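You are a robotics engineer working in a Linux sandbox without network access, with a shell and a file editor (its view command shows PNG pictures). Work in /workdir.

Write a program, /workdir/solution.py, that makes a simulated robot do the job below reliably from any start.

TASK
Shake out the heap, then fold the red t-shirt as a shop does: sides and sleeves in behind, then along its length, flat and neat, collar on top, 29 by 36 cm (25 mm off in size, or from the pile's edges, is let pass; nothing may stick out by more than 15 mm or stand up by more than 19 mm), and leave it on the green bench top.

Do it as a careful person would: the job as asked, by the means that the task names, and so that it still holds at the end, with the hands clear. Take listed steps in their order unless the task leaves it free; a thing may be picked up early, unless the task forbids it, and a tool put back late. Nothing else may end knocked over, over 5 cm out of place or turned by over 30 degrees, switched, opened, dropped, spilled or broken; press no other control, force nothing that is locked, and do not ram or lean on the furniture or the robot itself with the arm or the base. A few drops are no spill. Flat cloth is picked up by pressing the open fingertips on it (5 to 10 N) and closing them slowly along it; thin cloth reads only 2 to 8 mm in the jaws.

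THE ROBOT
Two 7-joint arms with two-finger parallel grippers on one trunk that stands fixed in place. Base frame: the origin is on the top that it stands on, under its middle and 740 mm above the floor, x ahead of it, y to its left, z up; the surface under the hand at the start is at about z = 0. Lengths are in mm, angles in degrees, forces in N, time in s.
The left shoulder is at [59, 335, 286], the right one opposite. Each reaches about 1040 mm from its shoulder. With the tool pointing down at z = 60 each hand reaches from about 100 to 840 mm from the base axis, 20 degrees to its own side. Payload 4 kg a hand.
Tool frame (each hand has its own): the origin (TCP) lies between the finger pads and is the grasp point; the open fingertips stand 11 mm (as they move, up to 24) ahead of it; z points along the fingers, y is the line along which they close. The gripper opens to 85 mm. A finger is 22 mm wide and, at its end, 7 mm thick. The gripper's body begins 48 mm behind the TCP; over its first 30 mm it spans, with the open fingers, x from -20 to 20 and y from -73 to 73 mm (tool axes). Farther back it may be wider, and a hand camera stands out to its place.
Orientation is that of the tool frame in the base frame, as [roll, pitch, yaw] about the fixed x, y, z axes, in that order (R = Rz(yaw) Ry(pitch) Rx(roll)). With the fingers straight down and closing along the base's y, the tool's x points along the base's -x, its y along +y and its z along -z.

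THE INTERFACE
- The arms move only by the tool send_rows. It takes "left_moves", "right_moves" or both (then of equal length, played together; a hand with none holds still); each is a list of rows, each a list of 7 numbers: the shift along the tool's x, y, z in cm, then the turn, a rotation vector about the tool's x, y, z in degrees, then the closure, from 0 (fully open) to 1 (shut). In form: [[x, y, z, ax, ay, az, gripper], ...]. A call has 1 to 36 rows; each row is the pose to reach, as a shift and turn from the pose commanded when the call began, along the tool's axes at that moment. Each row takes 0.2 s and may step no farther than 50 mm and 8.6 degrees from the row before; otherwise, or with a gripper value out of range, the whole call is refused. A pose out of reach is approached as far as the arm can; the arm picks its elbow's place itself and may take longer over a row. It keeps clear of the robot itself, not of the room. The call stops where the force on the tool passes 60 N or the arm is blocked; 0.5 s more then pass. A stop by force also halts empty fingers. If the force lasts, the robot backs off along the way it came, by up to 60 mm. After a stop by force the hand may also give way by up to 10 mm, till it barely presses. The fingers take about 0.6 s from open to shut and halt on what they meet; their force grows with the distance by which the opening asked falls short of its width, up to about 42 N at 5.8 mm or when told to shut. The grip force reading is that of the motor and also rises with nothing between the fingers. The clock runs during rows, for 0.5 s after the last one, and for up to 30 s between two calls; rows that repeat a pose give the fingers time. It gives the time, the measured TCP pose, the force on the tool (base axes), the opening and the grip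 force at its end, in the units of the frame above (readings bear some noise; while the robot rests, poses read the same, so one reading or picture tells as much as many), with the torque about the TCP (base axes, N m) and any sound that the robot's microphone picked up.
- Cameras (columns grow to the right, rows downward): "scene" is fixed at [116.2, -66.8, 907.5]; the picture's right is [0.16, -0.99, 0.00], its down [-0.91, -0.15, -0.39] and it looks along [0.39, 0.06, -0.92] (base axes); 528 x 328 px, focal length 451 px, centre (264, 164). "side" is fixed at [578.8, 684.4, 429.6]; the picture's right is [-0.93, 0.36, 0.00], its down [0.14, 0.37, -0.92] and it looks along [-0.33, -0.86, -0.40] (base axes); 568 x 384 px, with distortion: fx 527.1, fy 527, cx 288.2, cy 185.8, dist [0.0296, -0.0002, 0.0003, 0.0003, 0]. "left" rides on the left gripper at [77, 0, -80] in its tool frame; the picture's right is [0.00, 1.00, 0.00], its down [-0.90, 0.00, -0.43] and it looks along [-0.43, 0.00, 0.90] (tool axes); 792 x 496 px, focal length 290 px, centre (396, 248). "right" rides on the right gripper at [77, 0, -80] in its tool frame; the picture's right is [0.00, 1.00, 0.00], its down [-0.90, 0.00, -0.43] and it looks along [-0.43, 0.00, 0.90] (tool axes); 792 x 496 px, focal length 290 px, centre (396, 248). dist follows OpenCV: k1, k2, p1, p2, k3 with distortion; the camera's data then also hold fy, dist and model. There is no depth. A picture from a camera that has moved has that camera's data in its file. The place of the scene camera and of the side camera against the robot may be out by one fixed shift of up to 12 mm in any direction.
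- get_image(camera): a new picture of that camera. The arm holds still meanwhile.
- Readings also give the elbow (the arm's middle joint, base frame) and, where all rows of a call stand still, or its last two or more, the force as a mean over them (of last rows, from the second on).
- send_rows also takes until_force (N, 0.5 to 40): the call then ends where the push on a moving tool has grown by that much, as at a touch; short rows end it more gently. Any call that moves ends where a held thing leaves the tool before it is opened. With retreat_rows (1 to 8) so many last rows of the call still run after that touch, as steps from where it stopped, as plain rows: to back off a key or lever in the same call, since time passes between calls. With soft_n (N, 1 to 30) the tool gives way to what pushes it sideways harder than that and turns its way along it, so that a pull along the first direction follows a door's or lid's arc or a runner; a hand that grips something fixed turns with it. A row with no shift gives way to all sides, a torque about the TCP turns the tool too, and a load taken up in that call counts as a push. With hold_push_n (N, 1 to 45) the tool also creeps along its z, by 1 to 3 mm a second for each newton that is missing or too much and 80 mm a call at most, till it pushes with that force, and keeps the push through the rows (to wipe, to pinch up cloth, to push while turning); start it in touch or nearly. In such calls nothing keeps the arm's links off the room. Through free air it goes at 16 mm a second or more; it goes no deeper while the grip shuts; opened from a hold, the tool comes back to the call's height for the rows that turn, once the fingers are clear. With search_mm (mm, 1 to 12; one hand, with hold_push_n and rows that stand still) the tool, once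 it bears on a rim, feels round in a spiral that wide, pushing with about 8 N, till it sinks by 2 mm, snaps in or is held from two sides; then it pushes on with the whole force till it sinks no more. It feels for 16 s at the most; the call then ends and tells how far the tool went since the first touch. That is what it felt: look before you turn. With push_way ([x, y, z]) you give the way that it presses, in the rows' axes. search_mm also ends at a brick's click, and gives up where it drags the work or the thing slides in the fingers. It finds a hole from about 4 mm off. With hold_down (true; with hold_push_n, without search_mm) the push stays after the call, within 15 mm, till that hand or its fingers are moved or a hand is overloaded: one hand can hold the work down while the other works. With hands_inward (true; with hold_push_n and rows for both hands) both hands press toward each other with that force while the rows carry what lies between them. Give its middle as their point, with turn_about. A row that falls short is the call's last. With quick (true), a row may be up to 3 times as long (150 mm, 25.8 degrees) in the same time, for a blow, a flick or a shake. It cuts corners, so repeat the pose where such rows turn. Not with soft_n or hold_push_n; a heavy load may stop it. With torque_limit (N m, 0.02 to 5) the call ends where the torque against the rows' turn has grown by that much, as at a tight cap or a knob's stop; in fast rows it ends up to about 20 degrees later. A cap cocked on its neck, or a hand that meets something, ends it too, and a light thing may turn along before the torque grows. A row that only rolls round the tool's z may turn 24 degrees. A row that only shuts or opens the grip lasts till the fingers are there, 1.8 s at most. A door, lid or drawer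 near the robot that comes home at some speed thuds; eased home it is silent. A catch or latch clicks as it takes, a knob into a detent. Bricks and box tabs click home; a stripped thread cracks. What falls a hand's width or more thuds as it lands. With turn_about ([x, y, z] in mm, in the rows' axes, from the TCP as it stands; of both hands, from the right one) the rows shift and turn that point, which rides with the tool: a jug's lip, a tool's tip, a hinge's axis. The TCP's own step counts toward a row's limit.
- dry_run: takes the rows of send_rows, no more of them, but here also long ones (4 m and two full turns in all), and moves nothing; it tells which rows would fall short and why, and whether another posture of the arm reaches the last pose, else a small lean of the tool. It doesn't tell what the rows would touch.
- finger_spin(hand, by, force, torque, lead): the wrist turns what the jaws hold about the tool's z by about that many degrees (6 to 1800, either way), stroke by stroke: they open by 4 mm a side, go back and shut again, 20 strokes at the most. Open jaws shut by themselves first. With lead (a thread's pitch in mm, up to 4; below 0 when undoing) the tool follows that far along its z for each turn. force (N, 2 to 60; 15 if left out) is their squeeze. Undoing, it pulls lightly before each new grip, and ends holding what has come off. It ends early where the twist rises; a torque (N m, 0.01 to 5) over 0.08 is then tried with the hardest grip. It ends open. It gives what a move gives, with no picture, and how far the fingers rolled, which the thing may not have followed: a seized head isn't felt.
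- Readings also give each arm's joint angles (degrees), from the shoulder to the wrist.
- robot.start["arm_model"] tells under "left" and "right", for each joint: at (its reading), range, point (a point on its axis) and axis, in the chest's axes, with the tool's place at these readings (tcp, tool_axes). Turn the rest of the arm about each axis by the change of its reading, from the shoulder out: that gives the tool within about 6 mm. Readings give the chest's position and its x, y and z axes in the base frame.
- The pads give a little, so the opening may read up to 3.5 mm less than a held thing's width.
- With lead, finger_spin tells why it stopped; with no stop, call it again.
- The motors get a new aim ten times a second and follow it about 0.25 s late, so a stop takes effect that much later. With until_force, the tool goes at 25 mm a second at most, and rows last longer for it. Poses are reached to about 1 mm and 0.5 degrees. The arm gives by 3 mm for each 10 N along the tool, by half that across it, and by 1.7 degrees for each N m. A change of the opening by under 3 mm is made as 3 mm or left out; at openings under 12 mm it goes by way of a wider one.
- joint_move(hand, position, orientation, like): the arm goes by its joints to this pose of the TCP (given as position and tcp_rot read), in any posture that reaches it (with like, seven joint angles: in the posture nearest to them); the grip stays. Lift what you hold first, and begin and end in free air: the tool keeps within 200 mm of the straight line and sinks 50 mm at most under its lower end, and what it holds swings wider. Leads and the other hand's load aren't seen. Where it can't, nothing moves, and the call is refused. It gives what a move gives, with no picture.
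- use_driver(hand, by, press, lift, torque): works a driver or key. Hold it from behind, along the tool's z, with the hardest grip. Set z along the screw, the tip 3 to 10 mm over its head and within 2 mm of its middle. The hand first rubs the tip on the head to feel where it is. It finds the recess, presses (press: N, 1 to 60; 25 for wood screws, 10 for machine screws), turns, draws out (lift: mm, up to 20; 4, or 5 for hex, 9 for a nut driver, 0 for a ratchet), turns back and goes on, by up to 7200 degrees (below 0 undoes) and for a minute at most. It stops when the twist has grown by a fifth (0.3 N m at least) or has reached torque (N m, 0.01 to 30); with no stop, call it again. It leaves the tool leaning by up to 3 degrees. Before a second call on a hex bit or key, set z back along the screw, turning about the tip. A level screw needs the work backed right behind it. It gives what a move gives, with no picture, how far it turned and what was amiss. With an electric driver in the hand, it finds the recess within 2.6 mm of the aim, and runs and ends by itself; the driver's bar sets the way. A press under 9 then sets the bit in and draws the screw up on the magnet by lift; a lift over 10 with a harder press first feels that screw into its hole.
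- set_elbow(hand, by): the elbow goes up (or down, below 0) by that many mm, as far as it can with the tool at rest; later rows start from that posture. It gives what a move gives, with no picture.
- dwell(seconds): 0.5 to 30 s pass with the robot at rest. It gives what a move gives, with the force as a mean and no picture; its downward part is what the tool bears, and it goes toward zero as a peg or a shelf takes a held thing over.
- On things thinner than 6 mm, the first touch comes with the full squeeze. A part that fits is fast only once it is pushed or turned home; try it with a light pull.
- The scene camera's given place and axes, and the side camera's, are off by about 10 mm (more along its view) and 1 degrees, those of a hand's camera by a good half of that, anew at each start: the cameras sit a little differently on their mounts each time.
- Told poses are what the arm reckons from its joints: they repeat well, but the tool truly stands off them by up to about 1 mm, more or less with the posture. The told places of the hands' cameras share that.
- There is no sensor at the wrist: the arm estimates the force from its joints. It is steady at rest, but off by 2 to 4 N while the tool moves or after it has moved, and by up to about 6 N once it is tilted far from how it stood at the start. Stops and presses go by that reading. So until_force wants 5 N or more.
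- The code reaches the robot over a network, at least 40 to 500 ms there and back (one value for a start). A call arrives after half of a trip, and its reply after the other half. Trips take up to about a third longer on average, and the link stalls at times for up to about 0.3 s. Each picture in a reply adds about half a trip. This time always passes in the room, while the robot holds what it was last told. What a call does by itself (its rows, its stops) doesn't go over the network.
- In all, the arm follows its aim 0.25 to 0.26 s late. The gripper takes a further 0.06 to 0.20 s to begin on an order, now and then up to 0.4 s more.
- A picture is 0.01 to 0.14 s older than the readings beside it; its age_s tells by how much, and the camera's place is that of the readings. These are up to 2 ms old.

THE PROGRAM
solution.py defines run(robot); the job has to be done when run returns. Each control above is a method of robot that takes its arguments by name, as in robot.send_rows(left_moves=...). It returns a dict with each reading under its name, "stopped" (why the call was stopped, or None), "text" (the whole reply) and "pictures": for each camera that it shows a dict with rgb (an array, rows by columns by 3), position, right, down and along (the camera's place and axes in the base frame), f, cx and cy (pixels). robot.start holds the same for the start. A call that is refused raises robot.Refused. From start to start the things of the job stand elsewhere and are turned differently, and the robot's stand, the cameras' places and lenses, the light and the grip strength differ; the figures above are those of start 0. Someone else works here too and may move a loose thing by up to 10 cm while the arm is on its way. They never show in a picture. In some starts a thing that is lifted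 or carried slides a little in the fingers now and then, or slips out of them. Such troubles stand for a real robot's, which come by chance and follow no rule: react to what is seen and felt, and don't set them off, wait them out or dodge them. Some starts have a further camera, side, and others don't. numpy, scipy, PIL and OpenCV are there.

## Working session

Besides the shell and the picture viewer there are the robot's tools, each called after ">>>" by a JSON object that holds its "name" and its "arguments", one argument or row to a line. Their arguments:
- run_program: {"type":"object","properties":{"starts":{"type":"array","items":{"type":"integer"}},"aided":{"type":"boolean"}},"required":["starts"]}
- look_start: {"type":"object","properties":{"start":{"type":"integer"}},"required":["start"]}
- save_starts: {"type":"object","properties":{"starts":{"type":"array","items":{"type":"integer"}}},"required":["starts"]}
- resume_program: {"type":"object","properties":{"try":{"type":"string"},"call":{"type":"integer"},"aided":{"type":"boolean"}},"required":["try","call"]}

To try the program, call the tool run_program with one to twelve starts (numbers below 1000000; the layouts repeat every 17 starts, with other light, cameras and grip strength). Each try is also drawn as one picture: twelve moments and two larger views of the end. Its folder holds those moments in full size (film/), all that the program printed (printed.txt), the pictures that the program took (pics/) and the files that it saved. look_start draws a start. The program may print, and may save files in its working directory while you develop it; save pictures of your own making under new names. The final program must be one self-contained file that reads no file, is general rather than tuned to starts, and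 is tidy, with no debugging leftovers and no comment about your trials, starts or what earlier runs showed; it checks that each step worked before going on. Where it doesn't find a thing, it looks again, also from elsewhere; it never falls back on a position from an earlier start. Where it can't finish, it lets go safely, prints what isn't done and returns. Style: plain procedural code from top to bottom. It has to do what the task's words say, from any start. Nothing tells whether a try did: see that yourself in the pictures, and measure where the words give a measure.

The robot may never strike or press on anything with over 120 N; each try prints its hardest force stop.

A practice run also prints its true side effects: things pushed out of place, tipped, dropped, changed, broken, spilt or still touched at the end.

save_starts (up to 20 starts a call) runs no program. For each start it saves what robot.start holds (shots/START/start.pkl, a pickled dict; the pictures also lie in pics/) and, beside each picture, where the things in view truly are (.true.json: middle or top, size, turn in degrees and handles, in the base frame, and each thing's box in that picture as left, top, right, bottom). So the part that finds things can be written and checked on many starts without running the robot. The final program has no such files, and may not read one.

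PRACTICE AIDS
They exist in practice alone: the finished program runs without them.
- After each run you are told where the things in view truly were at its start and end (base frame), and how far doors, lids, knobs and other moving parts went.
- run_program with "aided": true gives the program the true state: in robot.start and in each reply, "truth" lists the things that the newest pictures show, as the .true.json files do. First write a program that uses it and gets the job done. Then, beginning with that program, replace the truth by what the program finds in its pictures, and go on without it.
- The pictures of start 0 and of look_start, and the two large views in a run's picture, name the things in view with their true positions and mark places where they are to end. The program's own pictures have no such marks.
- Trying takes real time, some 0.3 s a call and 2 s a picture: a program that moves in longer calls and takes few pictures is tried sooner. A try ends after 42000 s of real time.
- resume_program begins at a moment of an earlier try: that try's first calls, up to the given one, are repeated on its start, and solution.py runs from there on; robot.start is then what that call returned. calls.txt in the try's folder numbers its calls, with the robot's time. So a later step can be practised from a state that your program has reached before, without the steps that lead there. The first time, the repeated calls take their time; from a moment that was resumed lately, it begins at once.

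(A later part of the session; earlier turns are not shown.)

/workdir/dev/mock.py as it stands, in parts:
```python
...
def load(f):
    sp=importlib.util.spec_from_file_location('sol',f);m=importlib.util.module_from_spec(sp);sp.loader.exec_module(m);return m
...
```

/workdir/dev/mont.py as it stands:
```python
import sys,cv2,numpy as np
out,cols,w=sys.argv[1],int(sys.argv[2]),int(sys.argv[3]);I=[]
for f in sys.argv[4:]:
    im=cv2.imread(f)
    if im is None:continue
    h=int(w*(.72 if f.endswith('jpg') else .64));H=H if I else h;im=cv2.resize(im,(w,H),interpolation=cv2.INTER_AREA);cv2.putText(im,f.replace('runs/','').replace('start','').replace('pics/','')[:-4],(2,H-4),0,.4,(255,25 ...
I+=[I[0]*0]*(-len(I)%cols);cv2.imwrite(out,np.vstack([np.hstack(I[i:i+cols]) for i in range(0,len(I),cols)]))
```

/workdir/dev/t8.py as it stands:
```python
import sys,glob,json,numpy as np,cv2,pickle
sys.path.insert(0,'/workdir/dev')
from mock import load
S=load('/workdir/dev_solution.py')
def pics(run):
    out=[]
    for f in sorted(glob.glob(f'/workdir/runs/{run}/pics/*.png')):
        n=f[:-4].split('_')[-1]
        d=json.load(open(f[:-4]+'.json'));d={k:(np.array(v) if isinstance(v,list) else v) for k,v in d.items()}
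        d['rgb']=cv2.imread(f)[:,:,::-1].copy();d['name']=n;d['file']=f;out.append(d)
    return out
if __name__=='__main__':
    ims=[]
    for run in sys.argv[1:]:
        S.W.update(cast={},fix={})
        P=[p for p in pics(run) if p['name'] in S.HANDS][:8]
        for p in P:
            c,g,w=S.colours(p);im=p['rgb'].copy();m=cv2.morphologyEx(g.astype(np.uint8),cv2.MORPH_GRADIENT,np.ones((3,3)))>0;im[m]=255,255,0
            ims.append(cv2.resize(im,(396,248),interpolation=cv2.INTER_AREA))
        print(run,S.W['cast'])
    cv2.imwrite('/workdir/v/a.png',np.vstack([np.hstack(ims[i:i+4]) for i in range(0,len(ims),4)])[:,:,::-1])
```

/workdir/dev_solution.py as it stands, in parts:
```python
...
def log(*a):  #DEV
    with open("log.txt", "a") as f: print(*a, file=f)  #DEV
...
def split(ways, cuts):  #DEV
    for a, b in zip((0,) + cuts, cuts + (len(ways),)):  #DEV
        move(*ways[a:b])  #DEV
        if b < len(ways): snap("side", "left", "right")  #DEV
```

```bash
cd /workdir; cat dev/t11.py; ls runs; cat dev/mock.py | head -220
```

```text
import sys; sys.path.insert(0,'/workdir/dev')
from t10 import *
def frames(L):
    F={}
    for c,d in re.findall(r'^frame (-?1) (\{.*\})',L,re.M):
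        d=ast.literal_eval(d);d.update(origin=np.array(d['origin'],float),axes=S.axes_of(d['angle']),collar=int(c));F[int(c)]=d
    return F
def states(run):
    P,L=setup(run);F=frames(L);ks=sorted(P);scene=sorted(int(f.split('/')[-1][:3]) for f in glob.glob(f'/workdir/runs/{run}/pics/*_scene.png'))
    for k in scene:
        j=[a for a in ks if k-4<a<k]
        if len(j)>=2 and k>0 and P[j[-1]]['position'][2]>400 and abs(P[j[-1]]['along'][2])>.7 and j[-1]-j[-2]==1:
            pp=[P[j[-2]],P[j[-1]]];m=S.shirt_mask(pp)
            if m is None:continue
            o=S.outline_of(m);f=min(F.values(),key=lambda f:abs(np.percentile(S.depth_in(f,o),3))+abs((o.mean(0)-f['origin'])@f['axes'][1])/3)
            yield k,pp,m,f
def draw(pp,m,f,lines=(),dots=(),txt=''):
    im=S.topview(pp);px=lambda p:np.round((np.asarray(p)[...,::-1]-S.CORNER[::-1])/S.CELL).astype(np.int32)
    for l,col in zip(lines,[(255,255,0),(0,255,255),(255,255,255)]):cv2.polylines(im,[px(l)],True,col)
    for d in dots:cv2.circle(im,tuple(px(d[:2]).tolist()),4,(255,255,255),1)
    cx,cy=S.cell_of(S.spot_in(f,230,0,0)[:2]);im=np.ascontiguousarray(im[cx-170:cx+170,cy-250:cy+250][::-1,::-1,::-1]);cv2.putText(im,txt,(2,14),0,.5,(255,255,255));return im
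def sheet(ims,cols=3,out='/workdir/v/a.png'):
    ims=ims+[ims[0]*0]*(-len(ims)%cols);cv2.imwrite(out,np.vstack([np.hstack(ims[i:i+cols]) for i in range(0,len(ims),cols)]))
if __name__=='__main__':
    ims=[]
    for run in sys.argv[1:]:
        for k,pp,m,f in states(run):
            S.log=lambda *a:print(run,k,*a);sh=S.read_shirt(m,f)
            if sh:S.folded_edge(sh,f);S.front_is_up(sh,pp)
            ims.append(draw(pp,m,f,[S.outline_of(m)]+([S.placed(sh['fit'],S.OUTLINE)] if sh else []),[q for q,ok in [S.locate(sh,p*[sd,1]) for sd in (1,-1) for p in (S.SHOULDER_GRIP,S.HEM_GRIP)] if ok>.5] if sh else [],txt=f'{run} {k}'))
    sheet(ims)
002_start1
003_start0
004_start0
004_start1
004_start12
004_start13
004_start14
004_start16
004_start3
004_start4
004_start5
004_start6
004_start7
004_start9
005_start0
005_start11
005_start12
005_start2
005_start5
005_start9
006_start0
006_start11
006_start12
006_start2
006_start5
006_start9
007_start0
007_start11
007_start12
007_start2
007_start5
007_start9
008_start0
008_start11
008_start16
008_start2
008_start5
008_start9
009_start0
009_start11
009_start16
009_start2
009_start5
009_start9
010_start11
010_start12
010_start13
010_start2
010_start5
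010_start9
011_start11
012_start2
013_start17
013_start22
013_start23
013_start26
013_start29
013_start30
import sys,os,pickle,json,time,importlib.util,numpy as np,cv2
sys.path.insert(0,'/workdir/dev')
from kin import *
import cloth as CL
from cloth import f4,draw,soup
HB=np.array([[0,45,-60,28],[0,-45,-60,28],[0,0,-100,44],[80,0,-82,22],[-45,0,-110,24],[55,24,-155,26],[55,-24,-155,26],[0,0,-170,46],[0,0,-240,50],[0,0,-310,54]],float)
def tipz(w):return 11+53*(np.cos(np.arcsin((w/2-5.1)/57))-.755)
BT=np.array([[0,1,3],[0,3,2],[4,5,7],[4,7,6],[0,1,5],[0,5,4],[2,3,7],[2,7,6],[0,2,6],[0,6,4],[1,3,7],[1,7,5]])
BV=np.array([[a,b,c] for a in(-1,1) for b in(-1,1) for c in(-1,1)])
def box(c,h):return (c+BV*h)[BT]
def tube(a,b,r,n=10):
    a,b=np.array(a,float),np.array(b,float);d=(b-a)/np.linalg.norm(b-a);u=np.cross(d,[.3,.5,.81]);u/=np.linalg.norm(u);v=np.cross(d,u);t=np.linspace(0,2*np.pi,n+1);o=r*(np.outer(np.cos(t),u)+np.outer(np.sin(t),v));T=[]
    m=max(1,int(np.linalg.norm(b-a)/70));L=np.linspace(a,b,m+1)
    for i in range(n):
        for p,q in zip(L,L[1:]):T+=[[p+o[i],p+o[i+1],q+o[i]],[q+o[i],q+o[i+1],p+o[i+1]]]
        T+=[[a,a+o[i],a+o[i+1]],[b,b+o[i],b+o[i+1]]]
    return np.array(T)
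def heap(seed):
    f=f'/workdir/dev/heaps/{seed}.npy'
    if not os.path.exists(f):
        os.makedirs('/workdir/dev/heaps',exist_ok=True);c=CL.Cloth();rng=np.random.default_rng(seed)
        if seed%2:c.x[:,0]*=-1;c.x[:,2]=10-c.x[:,2]
        i=np.argsort(np.linalg.norm(c.P[:,:2]-c.P[rng.integers(c.n),:2],axis=1))[:2];a=c.x[i,:3].copy();m=a.mean(0)
        for k in range(170):c.step(i,a+(np.array([0,0,900])-m)*min(1,(k+1)/130))
        c.pl=f4(np.array([[0,0,1.]]+[[np.cos(t),np.sin(t),0] for t in np.arange(8)*np.pi/4]))
        for k in range(200):
            c.pd=np.float32([c.h/2]+[-max(120,330-4*k)]*8);c.step(i,a-m+[50*np.cos(k*.09),50*np.sin(k*.13),900-k*3.9])
        c.pl=c.pl[:1].copy();c.pd=c.pd[:1].copy()
        for k in range(60):c.step()
        np.save(f,c.x)
    return np.load(f)
class Robot:
    class Refused(Exception):pass
    def __init__(s,n,seed=0,aided=True,state=None,**ck):
        d=pickle.load(open(f'/workdir/shots/{n}/start.pkl','rb'));s.M=d['arm_model'];s.clock=0;s.aided=aided;s.rng=rng=np.random.default_rng(seed*100+n)
        tr=json.load(open(f'/workdir/shots/{n}/pics/000_scene.true.json'))['things'];s.b=b=tr[0];a=np.radians(b['yaw'])
        s.u=np.array([np.cos(a),np.sin(a),0]);s.v=np.array([np.sin(a),-np.cos(a),0]);s.wall=s.v@b['top']+390;s.end=s.u@b['top']+639
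        s.c=c=CL.Cloth(**(ck or (dict(bend=.0005,comp=.006,h=2.6,muc=.5,mut=.6) if os.environ.get('HUNG') else dict(h=2.6))));x=heap(seed)[:,:3];x=Rot.from_euler('z',rng.uniform(0,6.3)).apply(x-x.mean(0)*[1,1,0])+np.array(tr[1]['centre'])*[1,1,0];x-=s.v*max(0,(x@s.v).max()-s.wall+5);c.x=f4(x)
        if state is not None:c.x=f4(state(s))
        c.pl=f4(np.array([[0,0,1],-s.v]));c.pd=np.float32([c.h/2,-s.wall+2])
        s.q={h:np.array(d[h+'_joint angles']) for h in('left','right')};s.cmd={h:fk(s.M[h],s.q[h])[:2] for h in s.q};s.w={h:85. for h in s.q};s.g={h:85. for h in s.q};s.held={h:None for h in s.q};s.w0=dict(s.w)
        s.cams={k:v for k,v in d['pictures'].items() if k in('scene','side')};s.err={k:(rng.normal(0,3 if k in s.q else 7,3),Rot.from_rotvec(rng.normal(0,.3 if k in s.q else .6,3),degrees=True).as_matrix()) for k in d['pictures']}
        s.still=99;s.awake=0;s.film=[];s.ev=[];s.cpu=None;s.comp=0;s.lastsp=None;s.slip=float(os.environ.get('SLIP',0));s.lost=False;s.layers=1;s.sticky=None
        s.fixed=np.array([[60,y,z,48] for y in(330,-330) for z in range(0,300,30)]+[[0,0,z,48] for z in(0,30,60,90)]+[[-.2*(z-90),0,z,22] for z in range(110,900,25)],float)
        s.start={**s.rep(),'arm_model':s.M,'chest position':[0,0,286.],'pictures':{k:s.pic(k) for k in d['pictures']}};s.cpu=time.process_time()
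    def truth(s):
        c=s.c;x=c.x[:,:3].astype(float);m=np.zeros((400,400),np.uint8)
        for t in ((x[:,:2]-x[:,:2].mean(0))/4+200)[c.T].astype(np.int32):cv2.fillConvexPoly(m,t,1)
        A=c.P[c.T[c.side>0],:2];u,v=A[:,1]-A[:,0],A[:,2]-A[:,0];A=np.abs(u[:,0]*v[:,1]-u[:,1]*v[:,0]).sum()/2
        return [s.b,dict(name='red t-shirt',centre=x.mean(0).round().tolist(),own_corners=x[c.corners].round().tolist(),neck=x[c.neck].round().tolist(),top_z=round(x[:,2].max()),lies_open=round(m.sum()*16/A,2))]
    def rep(s,stopped=None):
        r={'stopped':stopped,'clock':round(s.clock,1),'pictures':{},'text':''}
        if s.aided:r['truth']=s.truth()
        F=s.forces()
        for h in s.q:
            p,Rm,P,A=fk(s.M[h],s.q[h]);r[h+'_position']=np.round(p,1).tolist();r[h+'_tcp_rot']=Rot.from_matrix(Rm).as_euler('xyz',degrees=True).round(1).tolist();r[h+'_force']=(F[h]+s.rng.normal(0,1.0,3)).round(1).tolist()
            r[h+'_gripper_width']=round(max(s.w[h],4.3 if s.held[h] else 0),1);r[h+'_joint angles']=s.q[h].round(1).tolist();r[h+'_elbow']=P[3].tolist()
        s.cpu=time.process_time();return r
    def forces(s):
        F={h:np.zeros(3) for h in s.q}
        if all(s.held.values()):
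            i,j=s.held['left'][0],s.held['right'][0];c=s.c;d=c.x[i,None,:3]-c.x[j,:3];L=np.linalg.norm(d,axis=2);e=(L-np.linalg.norm(c.P[i,None,:2]-c.P[j,:2],axis=2)*1.01).max()
            f=max(0,e)*.3*d.mean((0,1))/L.mean();F={'left':-f,'right':f}
        for h in s.q:
            p,Rm,_,_=fk(s.M[h],s.q[h]);F[h][2]+=max(0,3-(p+Rm[:,2]*tipz(s.w[h]))[2])*3.3
        return F
    def balls(s,h):
        p,Rm,P,A=fk(s.M[h],s.q[h]);B=[np.c_[p+HB[:,:3]@Rm.T,HB[:,3]]]
        for a,b in((P[5],P[3]),(P[3],P[1])):B.append(np.c_[np.linspace(a,b,7)[1:],[48]*6])
        return np.vstack(B),p,Rm
    def tick(s,T=.1):
        "advance 0.1 s to the present q"
        c=s.c;n=int(round(T/.02));B={h:s.balls(h) for h in s.q};pin=[];goal=[]
        for h in s.q:
            _,p,Rm=B[h];w=s.w[h];s.w[h]+=np.clip(s.g[h]-w,-140*T,140*T);loc=(c.x[:,:3]-p)@Rm
            if s.held[h] and s.w[h]>w and s.w[h]>9:s.held[h]=None
            if s.w[h]<w and w>8 and not s.held[h]:
                tz=tipz(w);k=(np.abs(loc[:,0])<14)&(np.abs(loc[:,1])<w/2+3)&(loc[:,2]<tz+(1 if p[2]>45 else 4))&(loc[:,2]>tz-40)
                if k.any():
                    i=np.nonzero(k)[0];s.held[h]=(i,loc[i].copy(),w,p[2]<45);s.ev.append(f'{s.clock:.1f} {h} holds {len(i)} at {c.P[i].mean(0).round().tolist()} spread {np.ptp(c.P[i,:2],axis=0).round().tolist()}')
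            if s.held[h] and s.slip and s.w[h]<1 and p[2]>80 and s.rng.random()<s.slip*T:s.held[h]=None;s.lost=True;s.ev.append(f'{s.clock:.1f} {h} SLIP')
            if s.held[h]:
                i,l,w0,flat=s.held[h];k=max(s.w[h],9)/w0;l2=l*[1,k,1];l2[:,2]+=tipz(s.w[h])-tipz(w0)
                if flat:l2[:,2]-=np.maximum(w0/2+3-np.abs(l[:,1]),0)*np.sqrt(max(0,1-k*k))*.9
                pin+=list(i);goal+=list(p+l2@Rm.T)
        if all(s.held.values()) and np.linalg.norm(s.forces()['left'][:2])>30:h=('left','right')[s.rng.integers(2)];s.held[h]=None;s.lost=True;s.ev.append(f'{s.clock:.1f} {h} TORN');pin=[];goal=[]
        sp=np.vstack([B['left'][0],B['right'][0],s.fixed]);old=s.lastsp if s.lastsp is not None else sp;s.lastsp=sp;s.clock+=T
        for h in s.q:
            b=B[h][0];gap=min((s.wall-b[:,:3]@s.v-b[:,3]).min(),(b[:,:3]@s.u-b[:,3]-s.end+1278).min(),(b[:,2]-b[:,3]).min())
            if gap<0 and not(s.ev and 'HIT' in s.ev[-1]):s.ev.append(f'{s.clock:.1f} {h} HIT room {gap:.0f}')
        a,b=B['left'][0],B['right'][0];gap=(np.linalg.norm(a[:,None,:3]-b[:,:3],axis=2)-a[:,3:]-b[:,3]).min()
        if gap<0 and not(s.ev and 'HIT' in s.ev[-1]):s.ev.append(f'{s.clock:.1f} HIT arms {gap:.0f}')
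        nearby=min(np.linalg.norm(c.x[::5,:3]-B[h][1],axis=1).min() for h in s.q)<70
        if pin or nearby:s.still=min(s.still,0)
        if s.still<.8:
            s.awake+=T;pin=np.array(pin,int);a=c.x[pin,:3].copy();x0=c.x.copy();sv=f4((sp-old)[:,:3]/T)
            for k in range(n):c.step(pin,a+(np.array(goal).reshape(-1,3)-a)*(k+1)/n,f4(old[:,:3]+(sp-old)[:,:3]*k/n),sv,np.float32(sp[:,3]-6))
            s.still=s.still+T if np.abs(c.x-x0).max()<3 else 0
    def enter(s):
        t=time.process_time()-s.cpu;s.comp+=t
        for k in range(int(np.ceil(min(t,3)/.1))):s.tick()
    def snap(s):
        cam=dict(position=np.array([380,0,2600.])+s.u*(s.end-640)*.5,right=-s.u,down=-s.v,along=np.array([0,0,-1.]),f=640,cx=160,cy=100);cam['position']=s.u*(s.end-500)+s.v*(s.wall-370)+[0,0,2600]
        im=s.render(cam,(320,220),True,thin=True);cv2.putText(im,f'{s.clock:.0f}',(2,12),0,.45,(255,255,255));s.film.append(im)
    def send_rows(s,left_moves=None,right_moves=None,quick=False,hold_push_n=None,until_force=None,**k):
        s.enter();mv={h:np.array(m) for h,m in(('left',left_moves),('right',right_moves)) if m is not None};n=len(list(mv.values())[0]);c0=dict(s.cmd);stop=None
        for h,m in mv.items():
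            z=np.vstack([np.zeros(7),m]);R=Rot.from_rotvec(z[:,3:6],degrees=True);k=3 if quick else 1;da=np.degrees((R[:-1].inv()*R[1:]).magnitude()).max();dp=np.linalg.norm(np.diff(z[:,:3],axis=0),axis=1).max()
            if n>36 or len(m)!=n or dp>5*k or da>8.6*k or m[:,6].min()<0 or m[:,6].max()>1:raise s.Refused(f'row too long {dp} {da}')
        for i in range(n):
            q1={};dq=0
            for h,m in mv.items():
                p=c0[h][0]+c0[h][1]@m[i,:3]*10;R=c0[h][1]@Rot.from_rotvec(m[i,3:6],degrees=True).as_matrix();s.g[h]=85*(1-m[i,6])
                if hold_push_n:p[2]=1-R[2,2]*tipz(s.g[h])
                q1[h],e=ik(s.M[h],s.q[h],p,R,8);s.cmd[h]=(p,R) if e<3 else fk(s.M[h],q1[h])[:2];dq=max(dq,np.abs(q1[h]-s.q[h]).max())
                if e>5 and not(s.ev and 'SHORT' in s.ev[-1]):s.ev.append(f'{s.clock:.1f} {h} SHORT {e:.0f} {q1[h].round()}')
            k=max(2,int(np.ceil(dq/7.5)));q0=dict(s.q)
            for j in range(k):
                for h in q1:s.q[h]=q0[h]+(q1[h]-q0[h])*(j+1)/k
                s.tick()
            f=max(np.linalg.norm(x) for x in s.forces().values())
            if f>60 or(until_force and f>until_force):stop='force';break
            if s.lost:stop='the held thing left the tool';s.lost=False;break
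        if stop:s.cmd={h:fk(s.M[h],s.q[h])[:2] for h in s.q}
        for j in range(6):s.tick()
        s.snap();return s.rep(stop)
    def dwell(s,seconds):
        s.enter()
        for j in range(int(seconds*10)):s.tick()
        return s.rep()
    def set_elbow(s,hand,by):
        s.enter();m=s.M[hand];q=s.q[hand];p,R,P,A=fk(m,q);z0=P[3,2];sg=np.sign(by)
        for it in range(150):
            _,_,P,A=fk(m,q);nv=np.linalg.svd(jac(p,P,A))[2][-1];z=[fk(m,q+nv*d)[2][3,2] for d in(1.5,-1.5)];k=int(np.argmax(np.array(z)*sg))
            if (z[k]-P[3,2])*sg<=0 or (P[3,2]-z0)*sg>=abs(by):break
            q,_=ik(m,q+nv*(1.5,-1.5)[k],p,R)
        s.q[hand]=q
        for j in range(16):s.tick()
        return s.rep()
    def joint_move(s,hand,position,orientation,like):
        s.enter();s.q[hand],e=ik(s.M[hand],np.array(like,float),np.array(position),Rot.from_euler('xyz',orientation,degrees=True).as_matrix(),60);s.lastsp=None
        for j in range(50):s.tick()
        return s.rep()
    def render(s,cam,size,tint=False,thin=False):
        W,H=size;X,Y=np.meshgrid((np.arange(W,dtype=np.float32)-cam['cx'])/cam['f'],(np.arange(H,dtype=np.float32)-cam['cy'])/cam['f']);o=cam['position']
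        comp=lambda a:X*np.float32(cam['right']@a)+Y*np.float32(cam['down']@a)+np.float32(cam['along']@a)
        du,dv,dz=comp(s.u),comp(s.v),comp(np.array([0,0,1.]));t=np.where(dz<-1e-4,-o[2]/np.minimum(dz,-1e-4),1e5);tw=np.where(dv>1e-4,(s.wall-o@s.v)/np.maximum(dv,1e-4),1e5);tt=np.minimum(t,tw)
        U,Vv,Z=o@s.u+du*tt,o@s.v+dv*tt,o[2]+dz*tt;lab=np.where(tw<t,np.where(Z<240,1,2),np.where((Vv<s.wall-780)|(U<s.end-1278)|(tt>9e4),3,np.where(U>s.end,4,0)))
        img=np.float32([[72,102,72,0],[66,32,10,0],[112,108,80,0],[80,72,55,0],[100,48,22,0]])[lab];zb=(1/tt).astype(np.float32)
        if not thin:
            if not hasattr(s,'tex'):s.tex=sum(cv2.resize(s.rng.normal(0,a,(n,n)).astype(np.float32),(700,700),interpolation=cv2.INTER_CUBIC) for n,a in((15,.05),(40,.035),(100,.025),(250,.012)))
            img*=(1+cv2.remap(s.tex,np.float32(U/3+350),np.float32(Vv/3+350),1,borderMode=cv2.BORDER_REFLECT))[...,None]
        CL.draw_cloth(s.c,cam,img,zb,tint);parts=[(tube([0,0,0],[0,0,90],48),120),(tube([0,0,90],[-160,0,900],16),70),(tube(s.u*(s.end-1140)+s.v*(s.wall-263),s.u*(s.end-1140)+s.v*(s.wall-263)+[0,0,60],105),[50,68,105])]
        for h in s.q:
            p,Rm,P,A=fk(s.M[h],s.q[h]);w=s.w[h];tz=tipz(w);k=.3 if thin else 1
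            parts+=[(tube(P[0]*[1,1,0],P[1]+[0,0,40],46),170),(tube(P[1],P[3],46*k),170),(tube(P[3],P[5],44*k),170),(tube(P[5],p-Rm[:,2]*142,42*k),170)]
            G=[tube([0,0,-142],[0,0,-66],30*k)]+[box(np.array([0,g*(w/2+4),tz-19]),[11,4,19]) for g in(1,-1)]+[tube([0,g*(w/2+10),tz-38],[0,g*(w/4+42),-62],12) for g in(1,-1)]
            if np.linalg.norm(p-o)>130:G+=[box(np.array([80,0,-85]),[14,14,14]),box(np.array([50,0,-155]),[28*k,45*k,12])]
            parts.append((np.vstack(G)@Rm.T+p,35))
        for T,col in parts:
            n=np.cross(T[:,1]-T[:,0],T[:,2]-T[:,0]);sh=.6+.4*np.abs(n@[.3,.25,.92])/(np.linalg.norm(n,axis=1)+1e-9);draw(cam,T.reshape(-1,3),np.repeat(sh[:,None]*np.ones(3)*col,3,0),np.arange(T.size//3).reshape(-1,3),img,zb)
        if not thin:img=cv2.GaussianBlur(img,(0,0),.8)+s.rng.normal(0,2,(H,W,1)).astype(np.float32)
        return np.ascontiguousarray(img[...,:3].clip(0,255).astype(np.uint8))
    def pic(s,k):
        if k in s.q:
            p,R,_,_=fk(s.M[k],s.q[k]);cam=dict(position=p+R@[77,0,-80],right=R@[0,1.,0],down=R@[-.9021,0,-.4315],along=R@[-.4315,0,.9021],f=289.5,cx=396.,cy=248.);size=(792,496)
        else:cam={a:b for a,b in s.cams[k].items() if a not in('rgb','dist')};R=np.eye(3);size=s.cams[k]['rgb'].shape[1::-1]
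        d,E=s.err[k];E=R@E@R.T;true={**cam,'position':cam['position']+R@d,**{a:E@cam[a] for a in('right','down','along')}}
        return {**cam,'age_s':.05,'rgb':s.render(true,size)}
    def get_image(s,camera):
        s.enter();s.tick();r={'stopped':None,'pictures':{camera:s.pic(camera)}}
        if s.aided:r['truth']=s.truth()
        s.cpu=time.process_time();return r
    def preset(s,W):
        c=int(os.environ.get('HUNG',0))
        if not c:return None
        if c==2:c=min((1,-1),key=lambda c:W['frames'][c]['cost'])
        frame=W['frames'][c];P=s.c.P;L=P[:,1].max();t=P[:,0]+145;z=3+1.6*P[:,2]+np.clip(-t/8+.5,0,1)*(7-3.2*P[:,2]);b=np.abs(t);E=frame['extent']
        if E<500:z=np.where(t>2*E-520,z+6*np.clip((E-t)/8+.5,0,1),z);z=np.where(t>E,3-1.6*P[:,2],z);b=np.where(t>E,2*E-b,b)
        xy=frame['origin']+np.c_[b,c*(P[:,1]-L+378)]@frame['axes'];s.c.x=f4(np.c_[xy,z]);s.c.v*=0
        for k in range(40):s.c.step()
        return frame,0,None
    def savefilm(s,f,cols=5,last=40):
        F=s.film[-last:] or [np.zeros((220,320,3),np.uint8)];F=F+[F[0]*0]*(-len(F)%cols);cv2.imwrite(f,np.vstack([np.hstack(F[i:i+cols]) for i in range(0,len(F),cols)])[:,:,::-1])
def load(f):
    sp=importlib.util.spec_from_file_location('sol',f);m=importlib.util.module_from_spec(sp);sp.loader.exec_module(m);return m
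if __name__=='__main__':
    m=load(os.path.abspath(sys.argv[1]));n,seed=int(sys.argv[2]),int(sys.argv[3]);d=f'/workdir/loc/{n}_{seed}';os.makedirs(d,exist_ok=True);os.chdir(d);os.system('rm -f *')
    r=Robot(n,seed);t0=time.time()
    try:m.run(r)
    finally:
        r.savefilm('film.png');print(*r.ev,sep='\n');print('clock',round(r.clock),'awake',round(r.awake),'compute',round(r.comp,1),'real',round(time.time()-t0))
```

```bash
cd /workdir; ls runs/013_start22/pics/*.png | tail -22 | xargs -n1 basename | tr '\n' ' '; echo; ls runs/013_start23/pics/*.png | tail -22 | xargs -n1 basename | tr '\n' ' '; python3 -c "
import pickle;d=pickle.load(open('shots/0/start.pkl','rb'));print(d['arm_model']['left']['range'])"; cat dev/t10.py; cat dev/hm.py
```

```text
119_side.png 120_left.png 121_right.png 126_left.png 127_right.png 128_side.png 130_scene.png 132_right.png 133_left.png 137_left.png 138_right.png 139_side.png 141_side.png 142_left.png 143_right.png 145_side.png 146_left.png 147_right.png 152_left.png 153_right.png 154_side.png 155_scene.png 
096_side.png 097_left.png 098_right.png 104_left.png 105_right.png 106_side.png 107_scene.png 109_right.png 110_left.png 114_left.png 115_right.png 116_side.png 118_side.png 119_left.png 120_right.png 122_side.png 123_left.png 124_right.png 130_left.png 131_right.png 132_side.png 133_scene.png [[-175.0, 175.0], [-126.0, 126.0], [-175.0, 175.0], [2.0, 145.0], [-175.0, 175.0], [-117.0, 117.0], [-175.0, 175.0]]
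import sys,re; sys.path.insert(0,'/workdir/dev')
from t8 import *
import ast
def setup(run):
    L=open(f'/workdir/runs/{run}/log.txt').read();S.log=lambda *a:None
    x=np.array(ast.literal_eval(re.search(r'^bench (\[.*?\])',L,re.M).group(1)))
    S.W.clear();S.W.update(cast={},fix=dict(zip(S.HANDS,x[5:].reshape(2,6))),state={h:np.array([0,0,0,0,85.]) for h in S.HANDS},shoulder={'left':np.array([60,330.]),'right':np.array([60,-330.])},reply={'clock':0})
    S.W['bench']=dict(angle=x[0],axes=S.axes_of(x[0]),front=x[1],wall=x[2],right=x[3],left=x[4])
    P={int(p['file'].split('/')[-1][:3])+(.5 if p['name']=='right' and '000_' in p['file'] else 0):S.labelled(p,p['name']) for p in pics(run) if p['name'] in S.HANDS}
    S.map_room(list(P.values())[:8]);return P,L
def hires(p,x0=100,x1=740,y0=-620,y1=300,s=1):
    X,Y=np.meshgrid(np.arange(x1,x0,-s),np.arange(y1,y0,-s),indexing='ij')
    return S.sample(p,np.ascontiguousarray(p['rgb']),np.dstack([X,Y]).astype(np.float32),2.)
if __name__=='__main__':
    ims=[]
    for a in sys.argv[1:]:
        run,*ks=a.split(':');P,L=setup(run)
        for k in ks:
            im=np.ascontiguousarray(np.uint8(np.clip(hires(P[int(k)])*1.4,0,255)))
            for x in range(100,800,100):
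                cv2.putText(im,str(x),(0,740-x),0,.35,(255,255,255))
                for y in range(-600,300,100):cv2.circle(im,(300-y,740-x),1,(255,255,255));cv2.putText(im,str(y),(300-y,10),0,.35,(255,255,255))
            ims.append(im)
    ims+=[ims[0]*0]*(len(ims)%2)
    cv2.imwrite('/workdir/v/a.png',np.vstack([np.hstack(ims[i:i+2]) for i in range(0,len(ims),2)])[:,:,::-1])
import sys; sys.path.insert(0,'/workdir/dev')
from t10 import *
def hmap(a,b,c,R=260,s=2.):
    X,Y=np.meshgrid(np.arange(c[0]+R,c[0]-R,-s),np.arange(c[1]+R,c[1]-R,-s),indexing='ij');G=np.dstack([X,Y]).astype(np.float32)
    def feat(p):
        g=np.log(p['rgb'].astype(np.float32).sum(2)+20);return cv2.GaussianBlur(g,(0,0),.9)-cv2.GaussianBlur(g,(0,0),4)
    fa,fb=feat(a),feat(b);B=lambda x,k=4:cv2.GaussianBlur(x,(0,0),k)
    def ncc(A,Bb):return B(A*Bb)/np.sqrt(B(A*A)*B(Bb*Bb)+1e-10)
    A=S.sample(a,fa,G,0.);gr=S.sample(a,S.colours(a)[1].astype(np.float32),G,0.)*S.sample(b,S.colours(b)[1].astype(np.float32),G,0.);gr=cv2.erode(gr,np.ones((15,15)))>.9
    best=max(((( A*S.sample(b,fb,G+np.float32([i,j]),0.))[gr].mean(),i,j) for i in range(-8,9) for j in range(-8,9)));o=np.float32(best[1:]);print(best)
    Z=np.arange(0,60,1.5);C=np.array([ncc(S.sample(a,fa,G,z),S.sample(b,fb,G+o,z)) for z in Z])
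    # semi-global smoothing
    D=1-C;T=np.zeros_like(D)
    for ax in(1,2):
        for sg in(1,-1):
            V=np.moveaxis(D,ax,0)[::sg];L=V.copy()
            for i in range(1,len(V)):
                p=L[i-1];m=p.min(0);n=np.minimum(np.vstack([p[1:],p[-1:]]),np.vstack([p[:1],p[:-1]]))+.25;L[i]=V[i]+np.minimum(np.minimum(p,n),m+3)-m
            T+=np.moveaxis(L[::sg],0,ax)
    H=Z[T.argmin(0)];red=(S.sample(a,S.colours(a)[0].astype(np.float32),G,8.)>.5)&(S.sample(b,S.colours(b)[0].astype(np.float32),G+o,8.)>.5)
    print('height pct',np.percentile(H[red],[5,25,50,75,90,98]))
    im=cv2.applyColorMap(np.uint8(H*5).clip(0,255),cv2.COLORMAP_TURBO);im[~red]//=4;im=cv2.resize(im,(520,520),interpolation=0)
    for i in range(20,260,20):
        for j in range(20,260,20):
            if red[i,j]:cv2.putText(im,f'{H[i,j]:.0f}',(2*j-6,2*i+4),0,.38,(0,0,0))
    return np.hstack([cv2.resize(np.uint8(np.clip(S.sample(p,np.ascontiguousarray(p['rgb']),G,22.)*1.5,0,255))[:,:,::-1],(520,520),interpolation=cv2.INTER_CUBIC) for p in(a,b)]+[im])
if __name__=='__main__':
    out=[]
    for a in sys.argv[1:]:
        run,i,j,x,y=a.split(':');P,L=setup(run);out.append(hmap(P[int(i)],P[int(j)],(int(x),int(y))))
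    cv2.imwrite('/workdir/v/a.png',np.vstack(out))
```

```bash
cd /workdir; p=runs/013_start22/pics; q=runs/013_start23/pics; python3 dev/mont.py v/a.png 3 620 $p/137_left.png $p/138_right.png $p/139_side.png $p/142_left.png $p/143_right.png $p/141_side.png $q/114_left.png $q/115_right.png $q/116_side.png $q/119_left.png $q/120_right.png $q/132_side.png
```

```text
(no output)
```

View /workdir/v/a.png

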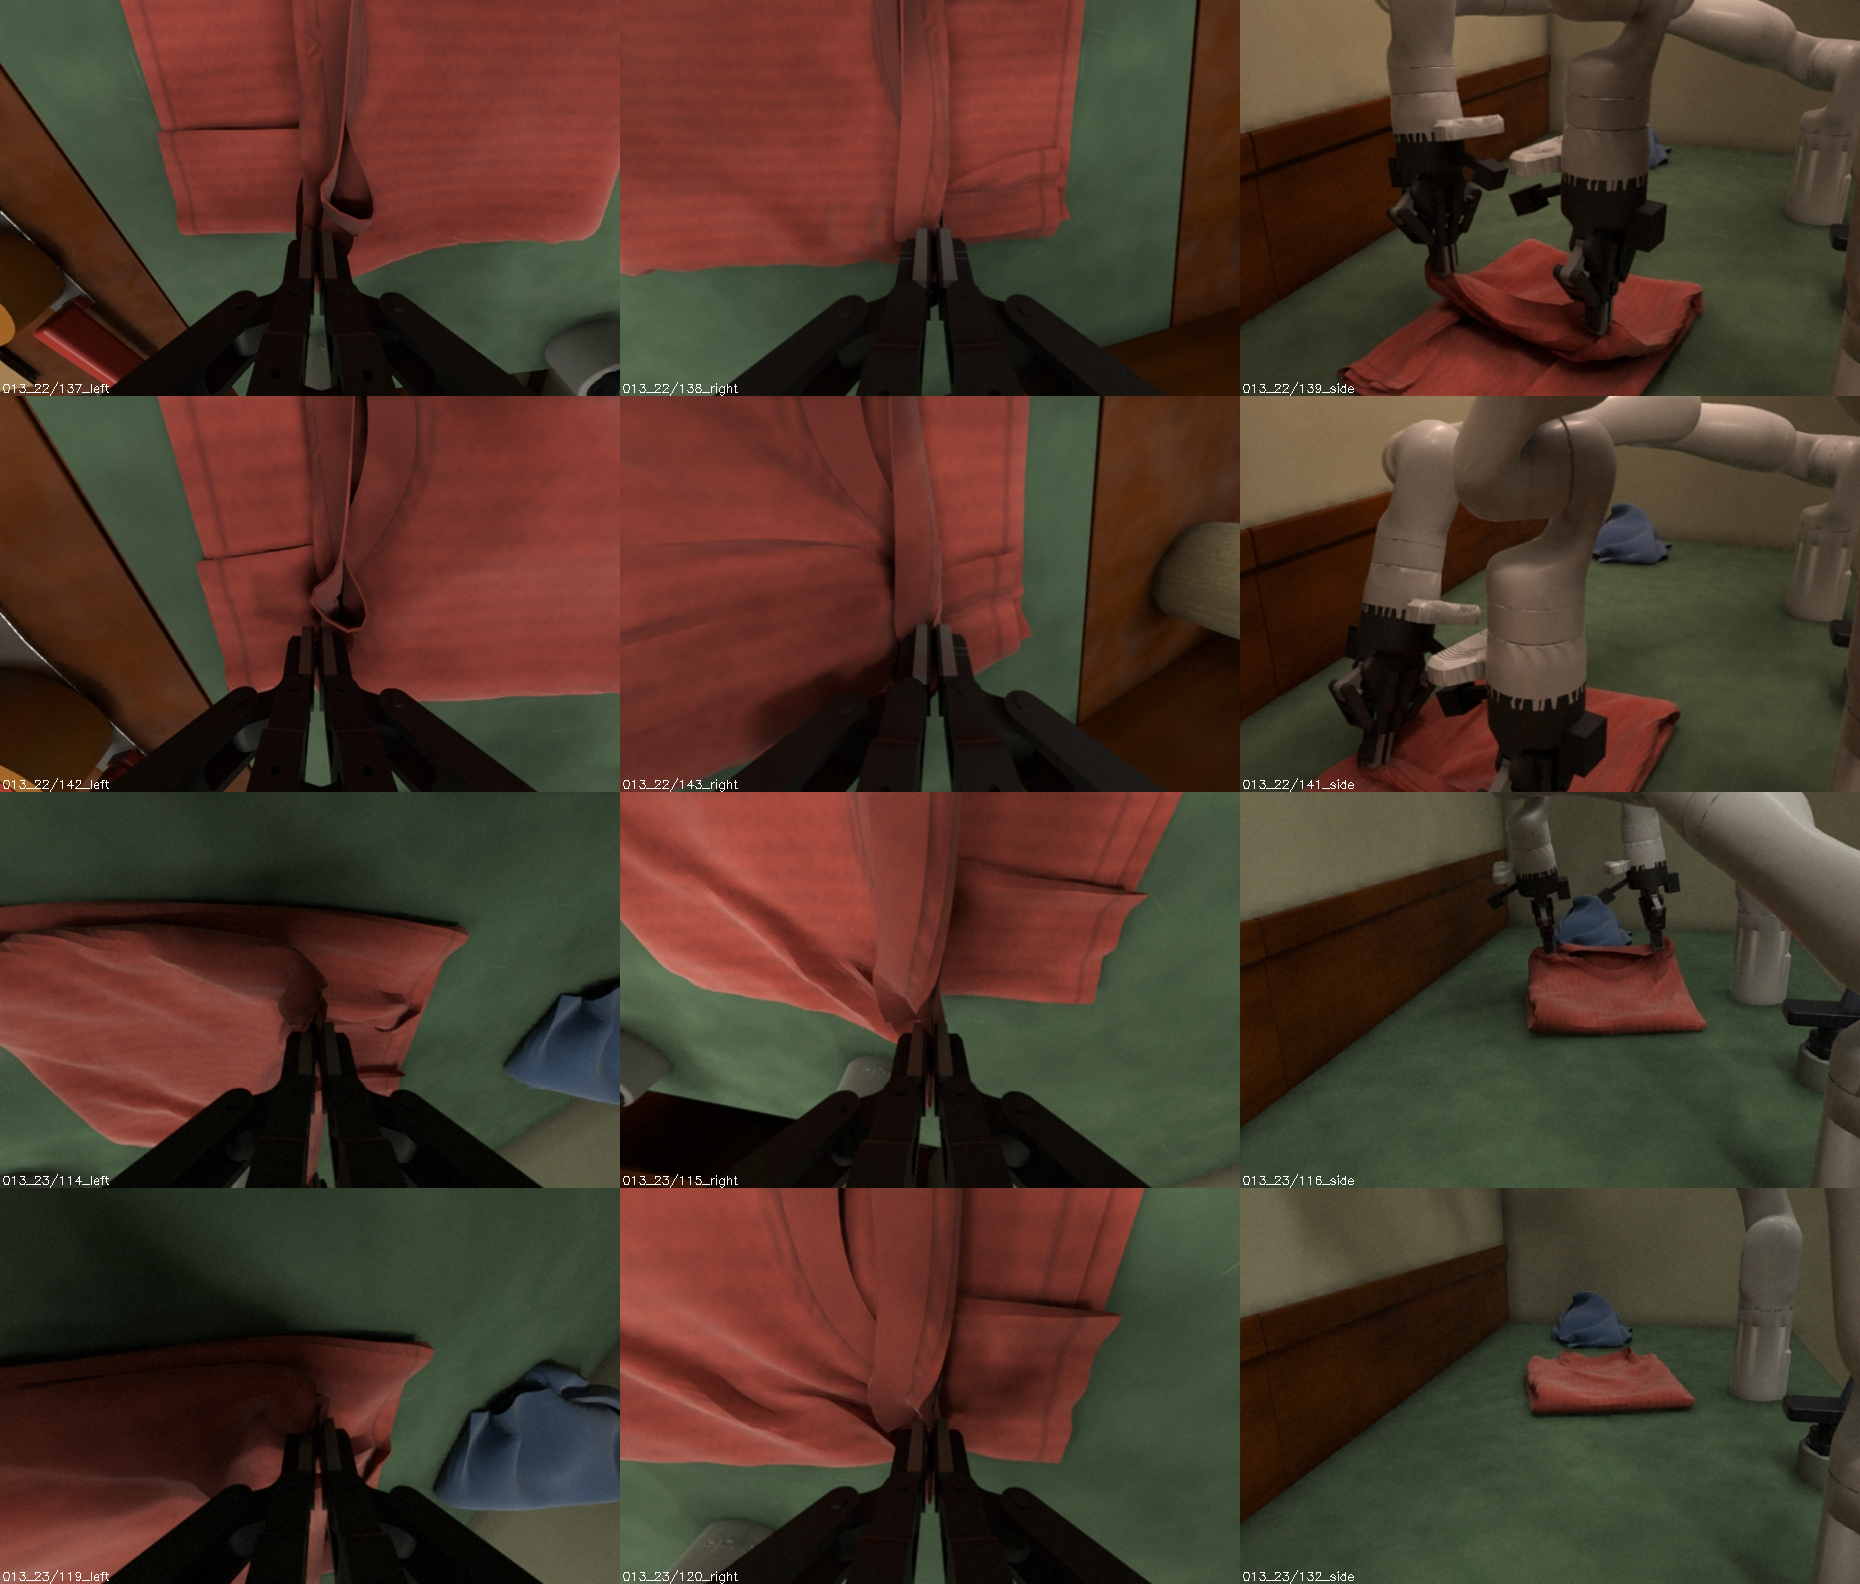

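```bash
cd /workdir; python3 - <<'E'
import re,glob,ast,numpy as np
for f in sorted(glob.glob('runs/01[03]_*/log.txt')):
    T=None
    L=open(f).read().split('\n')
    for i,l in enumerate(L):
        if l.startswith('    T '):T=ast.literal_eval(re.search(r'\]\] (\[.*?\])',l).group(1))
        if l.startswith('fit [') and T:
            F=ast.literal_eval(re.sub(r'np.float64\((.*?)\)',r'\1',l[4:]));F.sort(reverse=True)
            def err(x):
                a=np.radians(x[0]);return round(np.linalg.norm(np.array(x[1:3])+25*np.array([-np.sin(a),np.cos(a)])-T[:2]))
            nk=[x for x in L[i+1:i+3] if x.startswith(('neck','edge'))]
            print(f[5:16],[(m,s,err(x)) for m,s,x in F[:2]],*nk)
E
grep -h ^stretch runs/013_*/log.txt | tr '\n' ';' | sed 's/stretch //g'
```

```text
010_start11 [(1501, 1.0, 8), (261, 0.41, 289)] neck -0.014
010_start11 [(1329, 0.91, 8), (715, 0.65, 614)] edge [9, -22] bow 11 share 0.91 neck 0.056
010_start11 [(1476, 1.0, 14), (729, 0.66, 633)] edge [3, 11] bow 3 share 1.0 neck -0.004
010_start12 [(1485, 1.0, 8), (277, 0.42, 313)] neck -0.032
010_start12 [(1319, 0.94, 9), (770, 0.68, 611)] edge [3, 19] bow 6 share 0.94 neck 0.001
010_start13 [(1482, 1.0, 8), (258, 0.41, 305)] neck 0.071
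010_start13 [(1460, 1.0, 12), (795, 0.69, 616)] edge [11, -56] bow 5 share 1.0 neck -0.008
010_start13 [(1441, 1.0, 8), (779, 0.69, 619)] edge [21, 17] bow 12 share 1.0 neck 0.055
010_start2/ [(1184, 0.94, 6), (331, 0.57, 622)] neck -0.006
010_start2/ [(780, 0.73, 69), (653, 0.61, 572)] edge [-31, 14] bow 32 share 0.73 neck 0.064
010_start2/ [(1463, 1.0, 16), (751, 0.66, 631)] edge [6, 10] bow 2 share 1.0 neck -0.009
010_start5/ [(1422, 0.99, 7), (321, 0.48, 660)] neck 0.013
010_start9/ [(946, 0.9, 150), (702, 0.72, 618)] neck -0.03
010_start9/ [(517, 0.64, 208), (417, 0.53, 270)]
010_start9/ [(1312, 0.95, 7), (531, 0.65, 626)] neck 0.071
013_start17 [(1108, 0.89, 12), (274, 0.57, 621)] neck 0.047 edge [-402, 1071] bow 62 share 0.89
013_start17 [(1135, 0.99, 11), (688, 0.74, 649)] neck -0.013 edge [20, -72] bow 11 share 0.99
013_start17 [(1192, 0.98, 9), (603, 0.65, 620)] neck 0.026 edge [14, 41] bow 4 share 0.98
013_start17 [(804, 0.66, 654), (747, 0.62, 27)] neck -0.031 edge [65, -14] bow 7 share 0.66
013_start22 [(1479, 1.0, 1), (298, 0.44, 308)] neck 0.052 edge [-302, 377] bow 57 share 1.0
013_start22 [(1382, 0.98, 4), (740, 0.65, 608)] neck -0.01 edge [10, -41] bow 3 share 0.98
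013_start22 [(1449, 0.99, 10), (765, 0.68, 622)] neck 0.074 edge [9, 25] bow 15 share 0.99
013_start22 [(1381, 0.99, 10), (769, 0.7, 620)] neck 0.004 edge [15, 16] bow 4 share 0.99
013_start23 [(1445, 1.0, 8), (291, 0.44, 306)] neck -0.01 edge [-248, 389] bow 41 share 1.0
013_start23 [(1445, 1.0, 1), (752, 0.68, 618)] neck 0.05 edge [10, -29] bow 4 share 1.0
013_start23 [(1427, 1.0, 20), (721, 0.67, 630)] neck 0.001 edge [22, 16] bow 6 share 1.0
013_start26 [(529, 0.53, 5), (447, 0.52, 617)]
013_start26 [(1429, 0.99, 7), (253, 0.42, 297)] neck -0.006 edge [-275, 391] bow 54 share 0.99
013_start29 [(372, 0.64, 232), (261, 0.52, 245)]
013_start29 [(593, 0.72, 391), (528, 0.68, 96)]
013_start29 [(717, 0.62, 14), (383, 0.48, 632)]
622 1.6;652 0.9;682 2.2;712 4.4;742 3.7;772 3.4;802 5.7;832 8.3;446 -0.3;476 1.3;506 0.6;536 2.1;566 0.3;596 3.8;626 12.1;521 1.4;551 0.7;581 2.1;611 6.5;640 -0.7;670 2.5;700 0.4;730 2.7;760 5.6;790 7.5;613 -1.3;643 5.1;673 12.2;676 0.3;706 1.1;736 0.3;766 1.3;796 4.1;826 7.8;608 3.0;638 5.2;668 12.1;565 2.7;595 3.7;625 3.0;655 3.8;685 7.7;635 2.0;665 1.8;695 4.5;725 8.5;603 2.9;633 9.0;659 2.2;689 7.4;653 0.2;683 2.4;713 5.7;743 10.4;617 -0.3;647 -0.7;677 -0.8;707 -0.6;737 0.1;767 3.2;797 3.6;827 7.2;
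```

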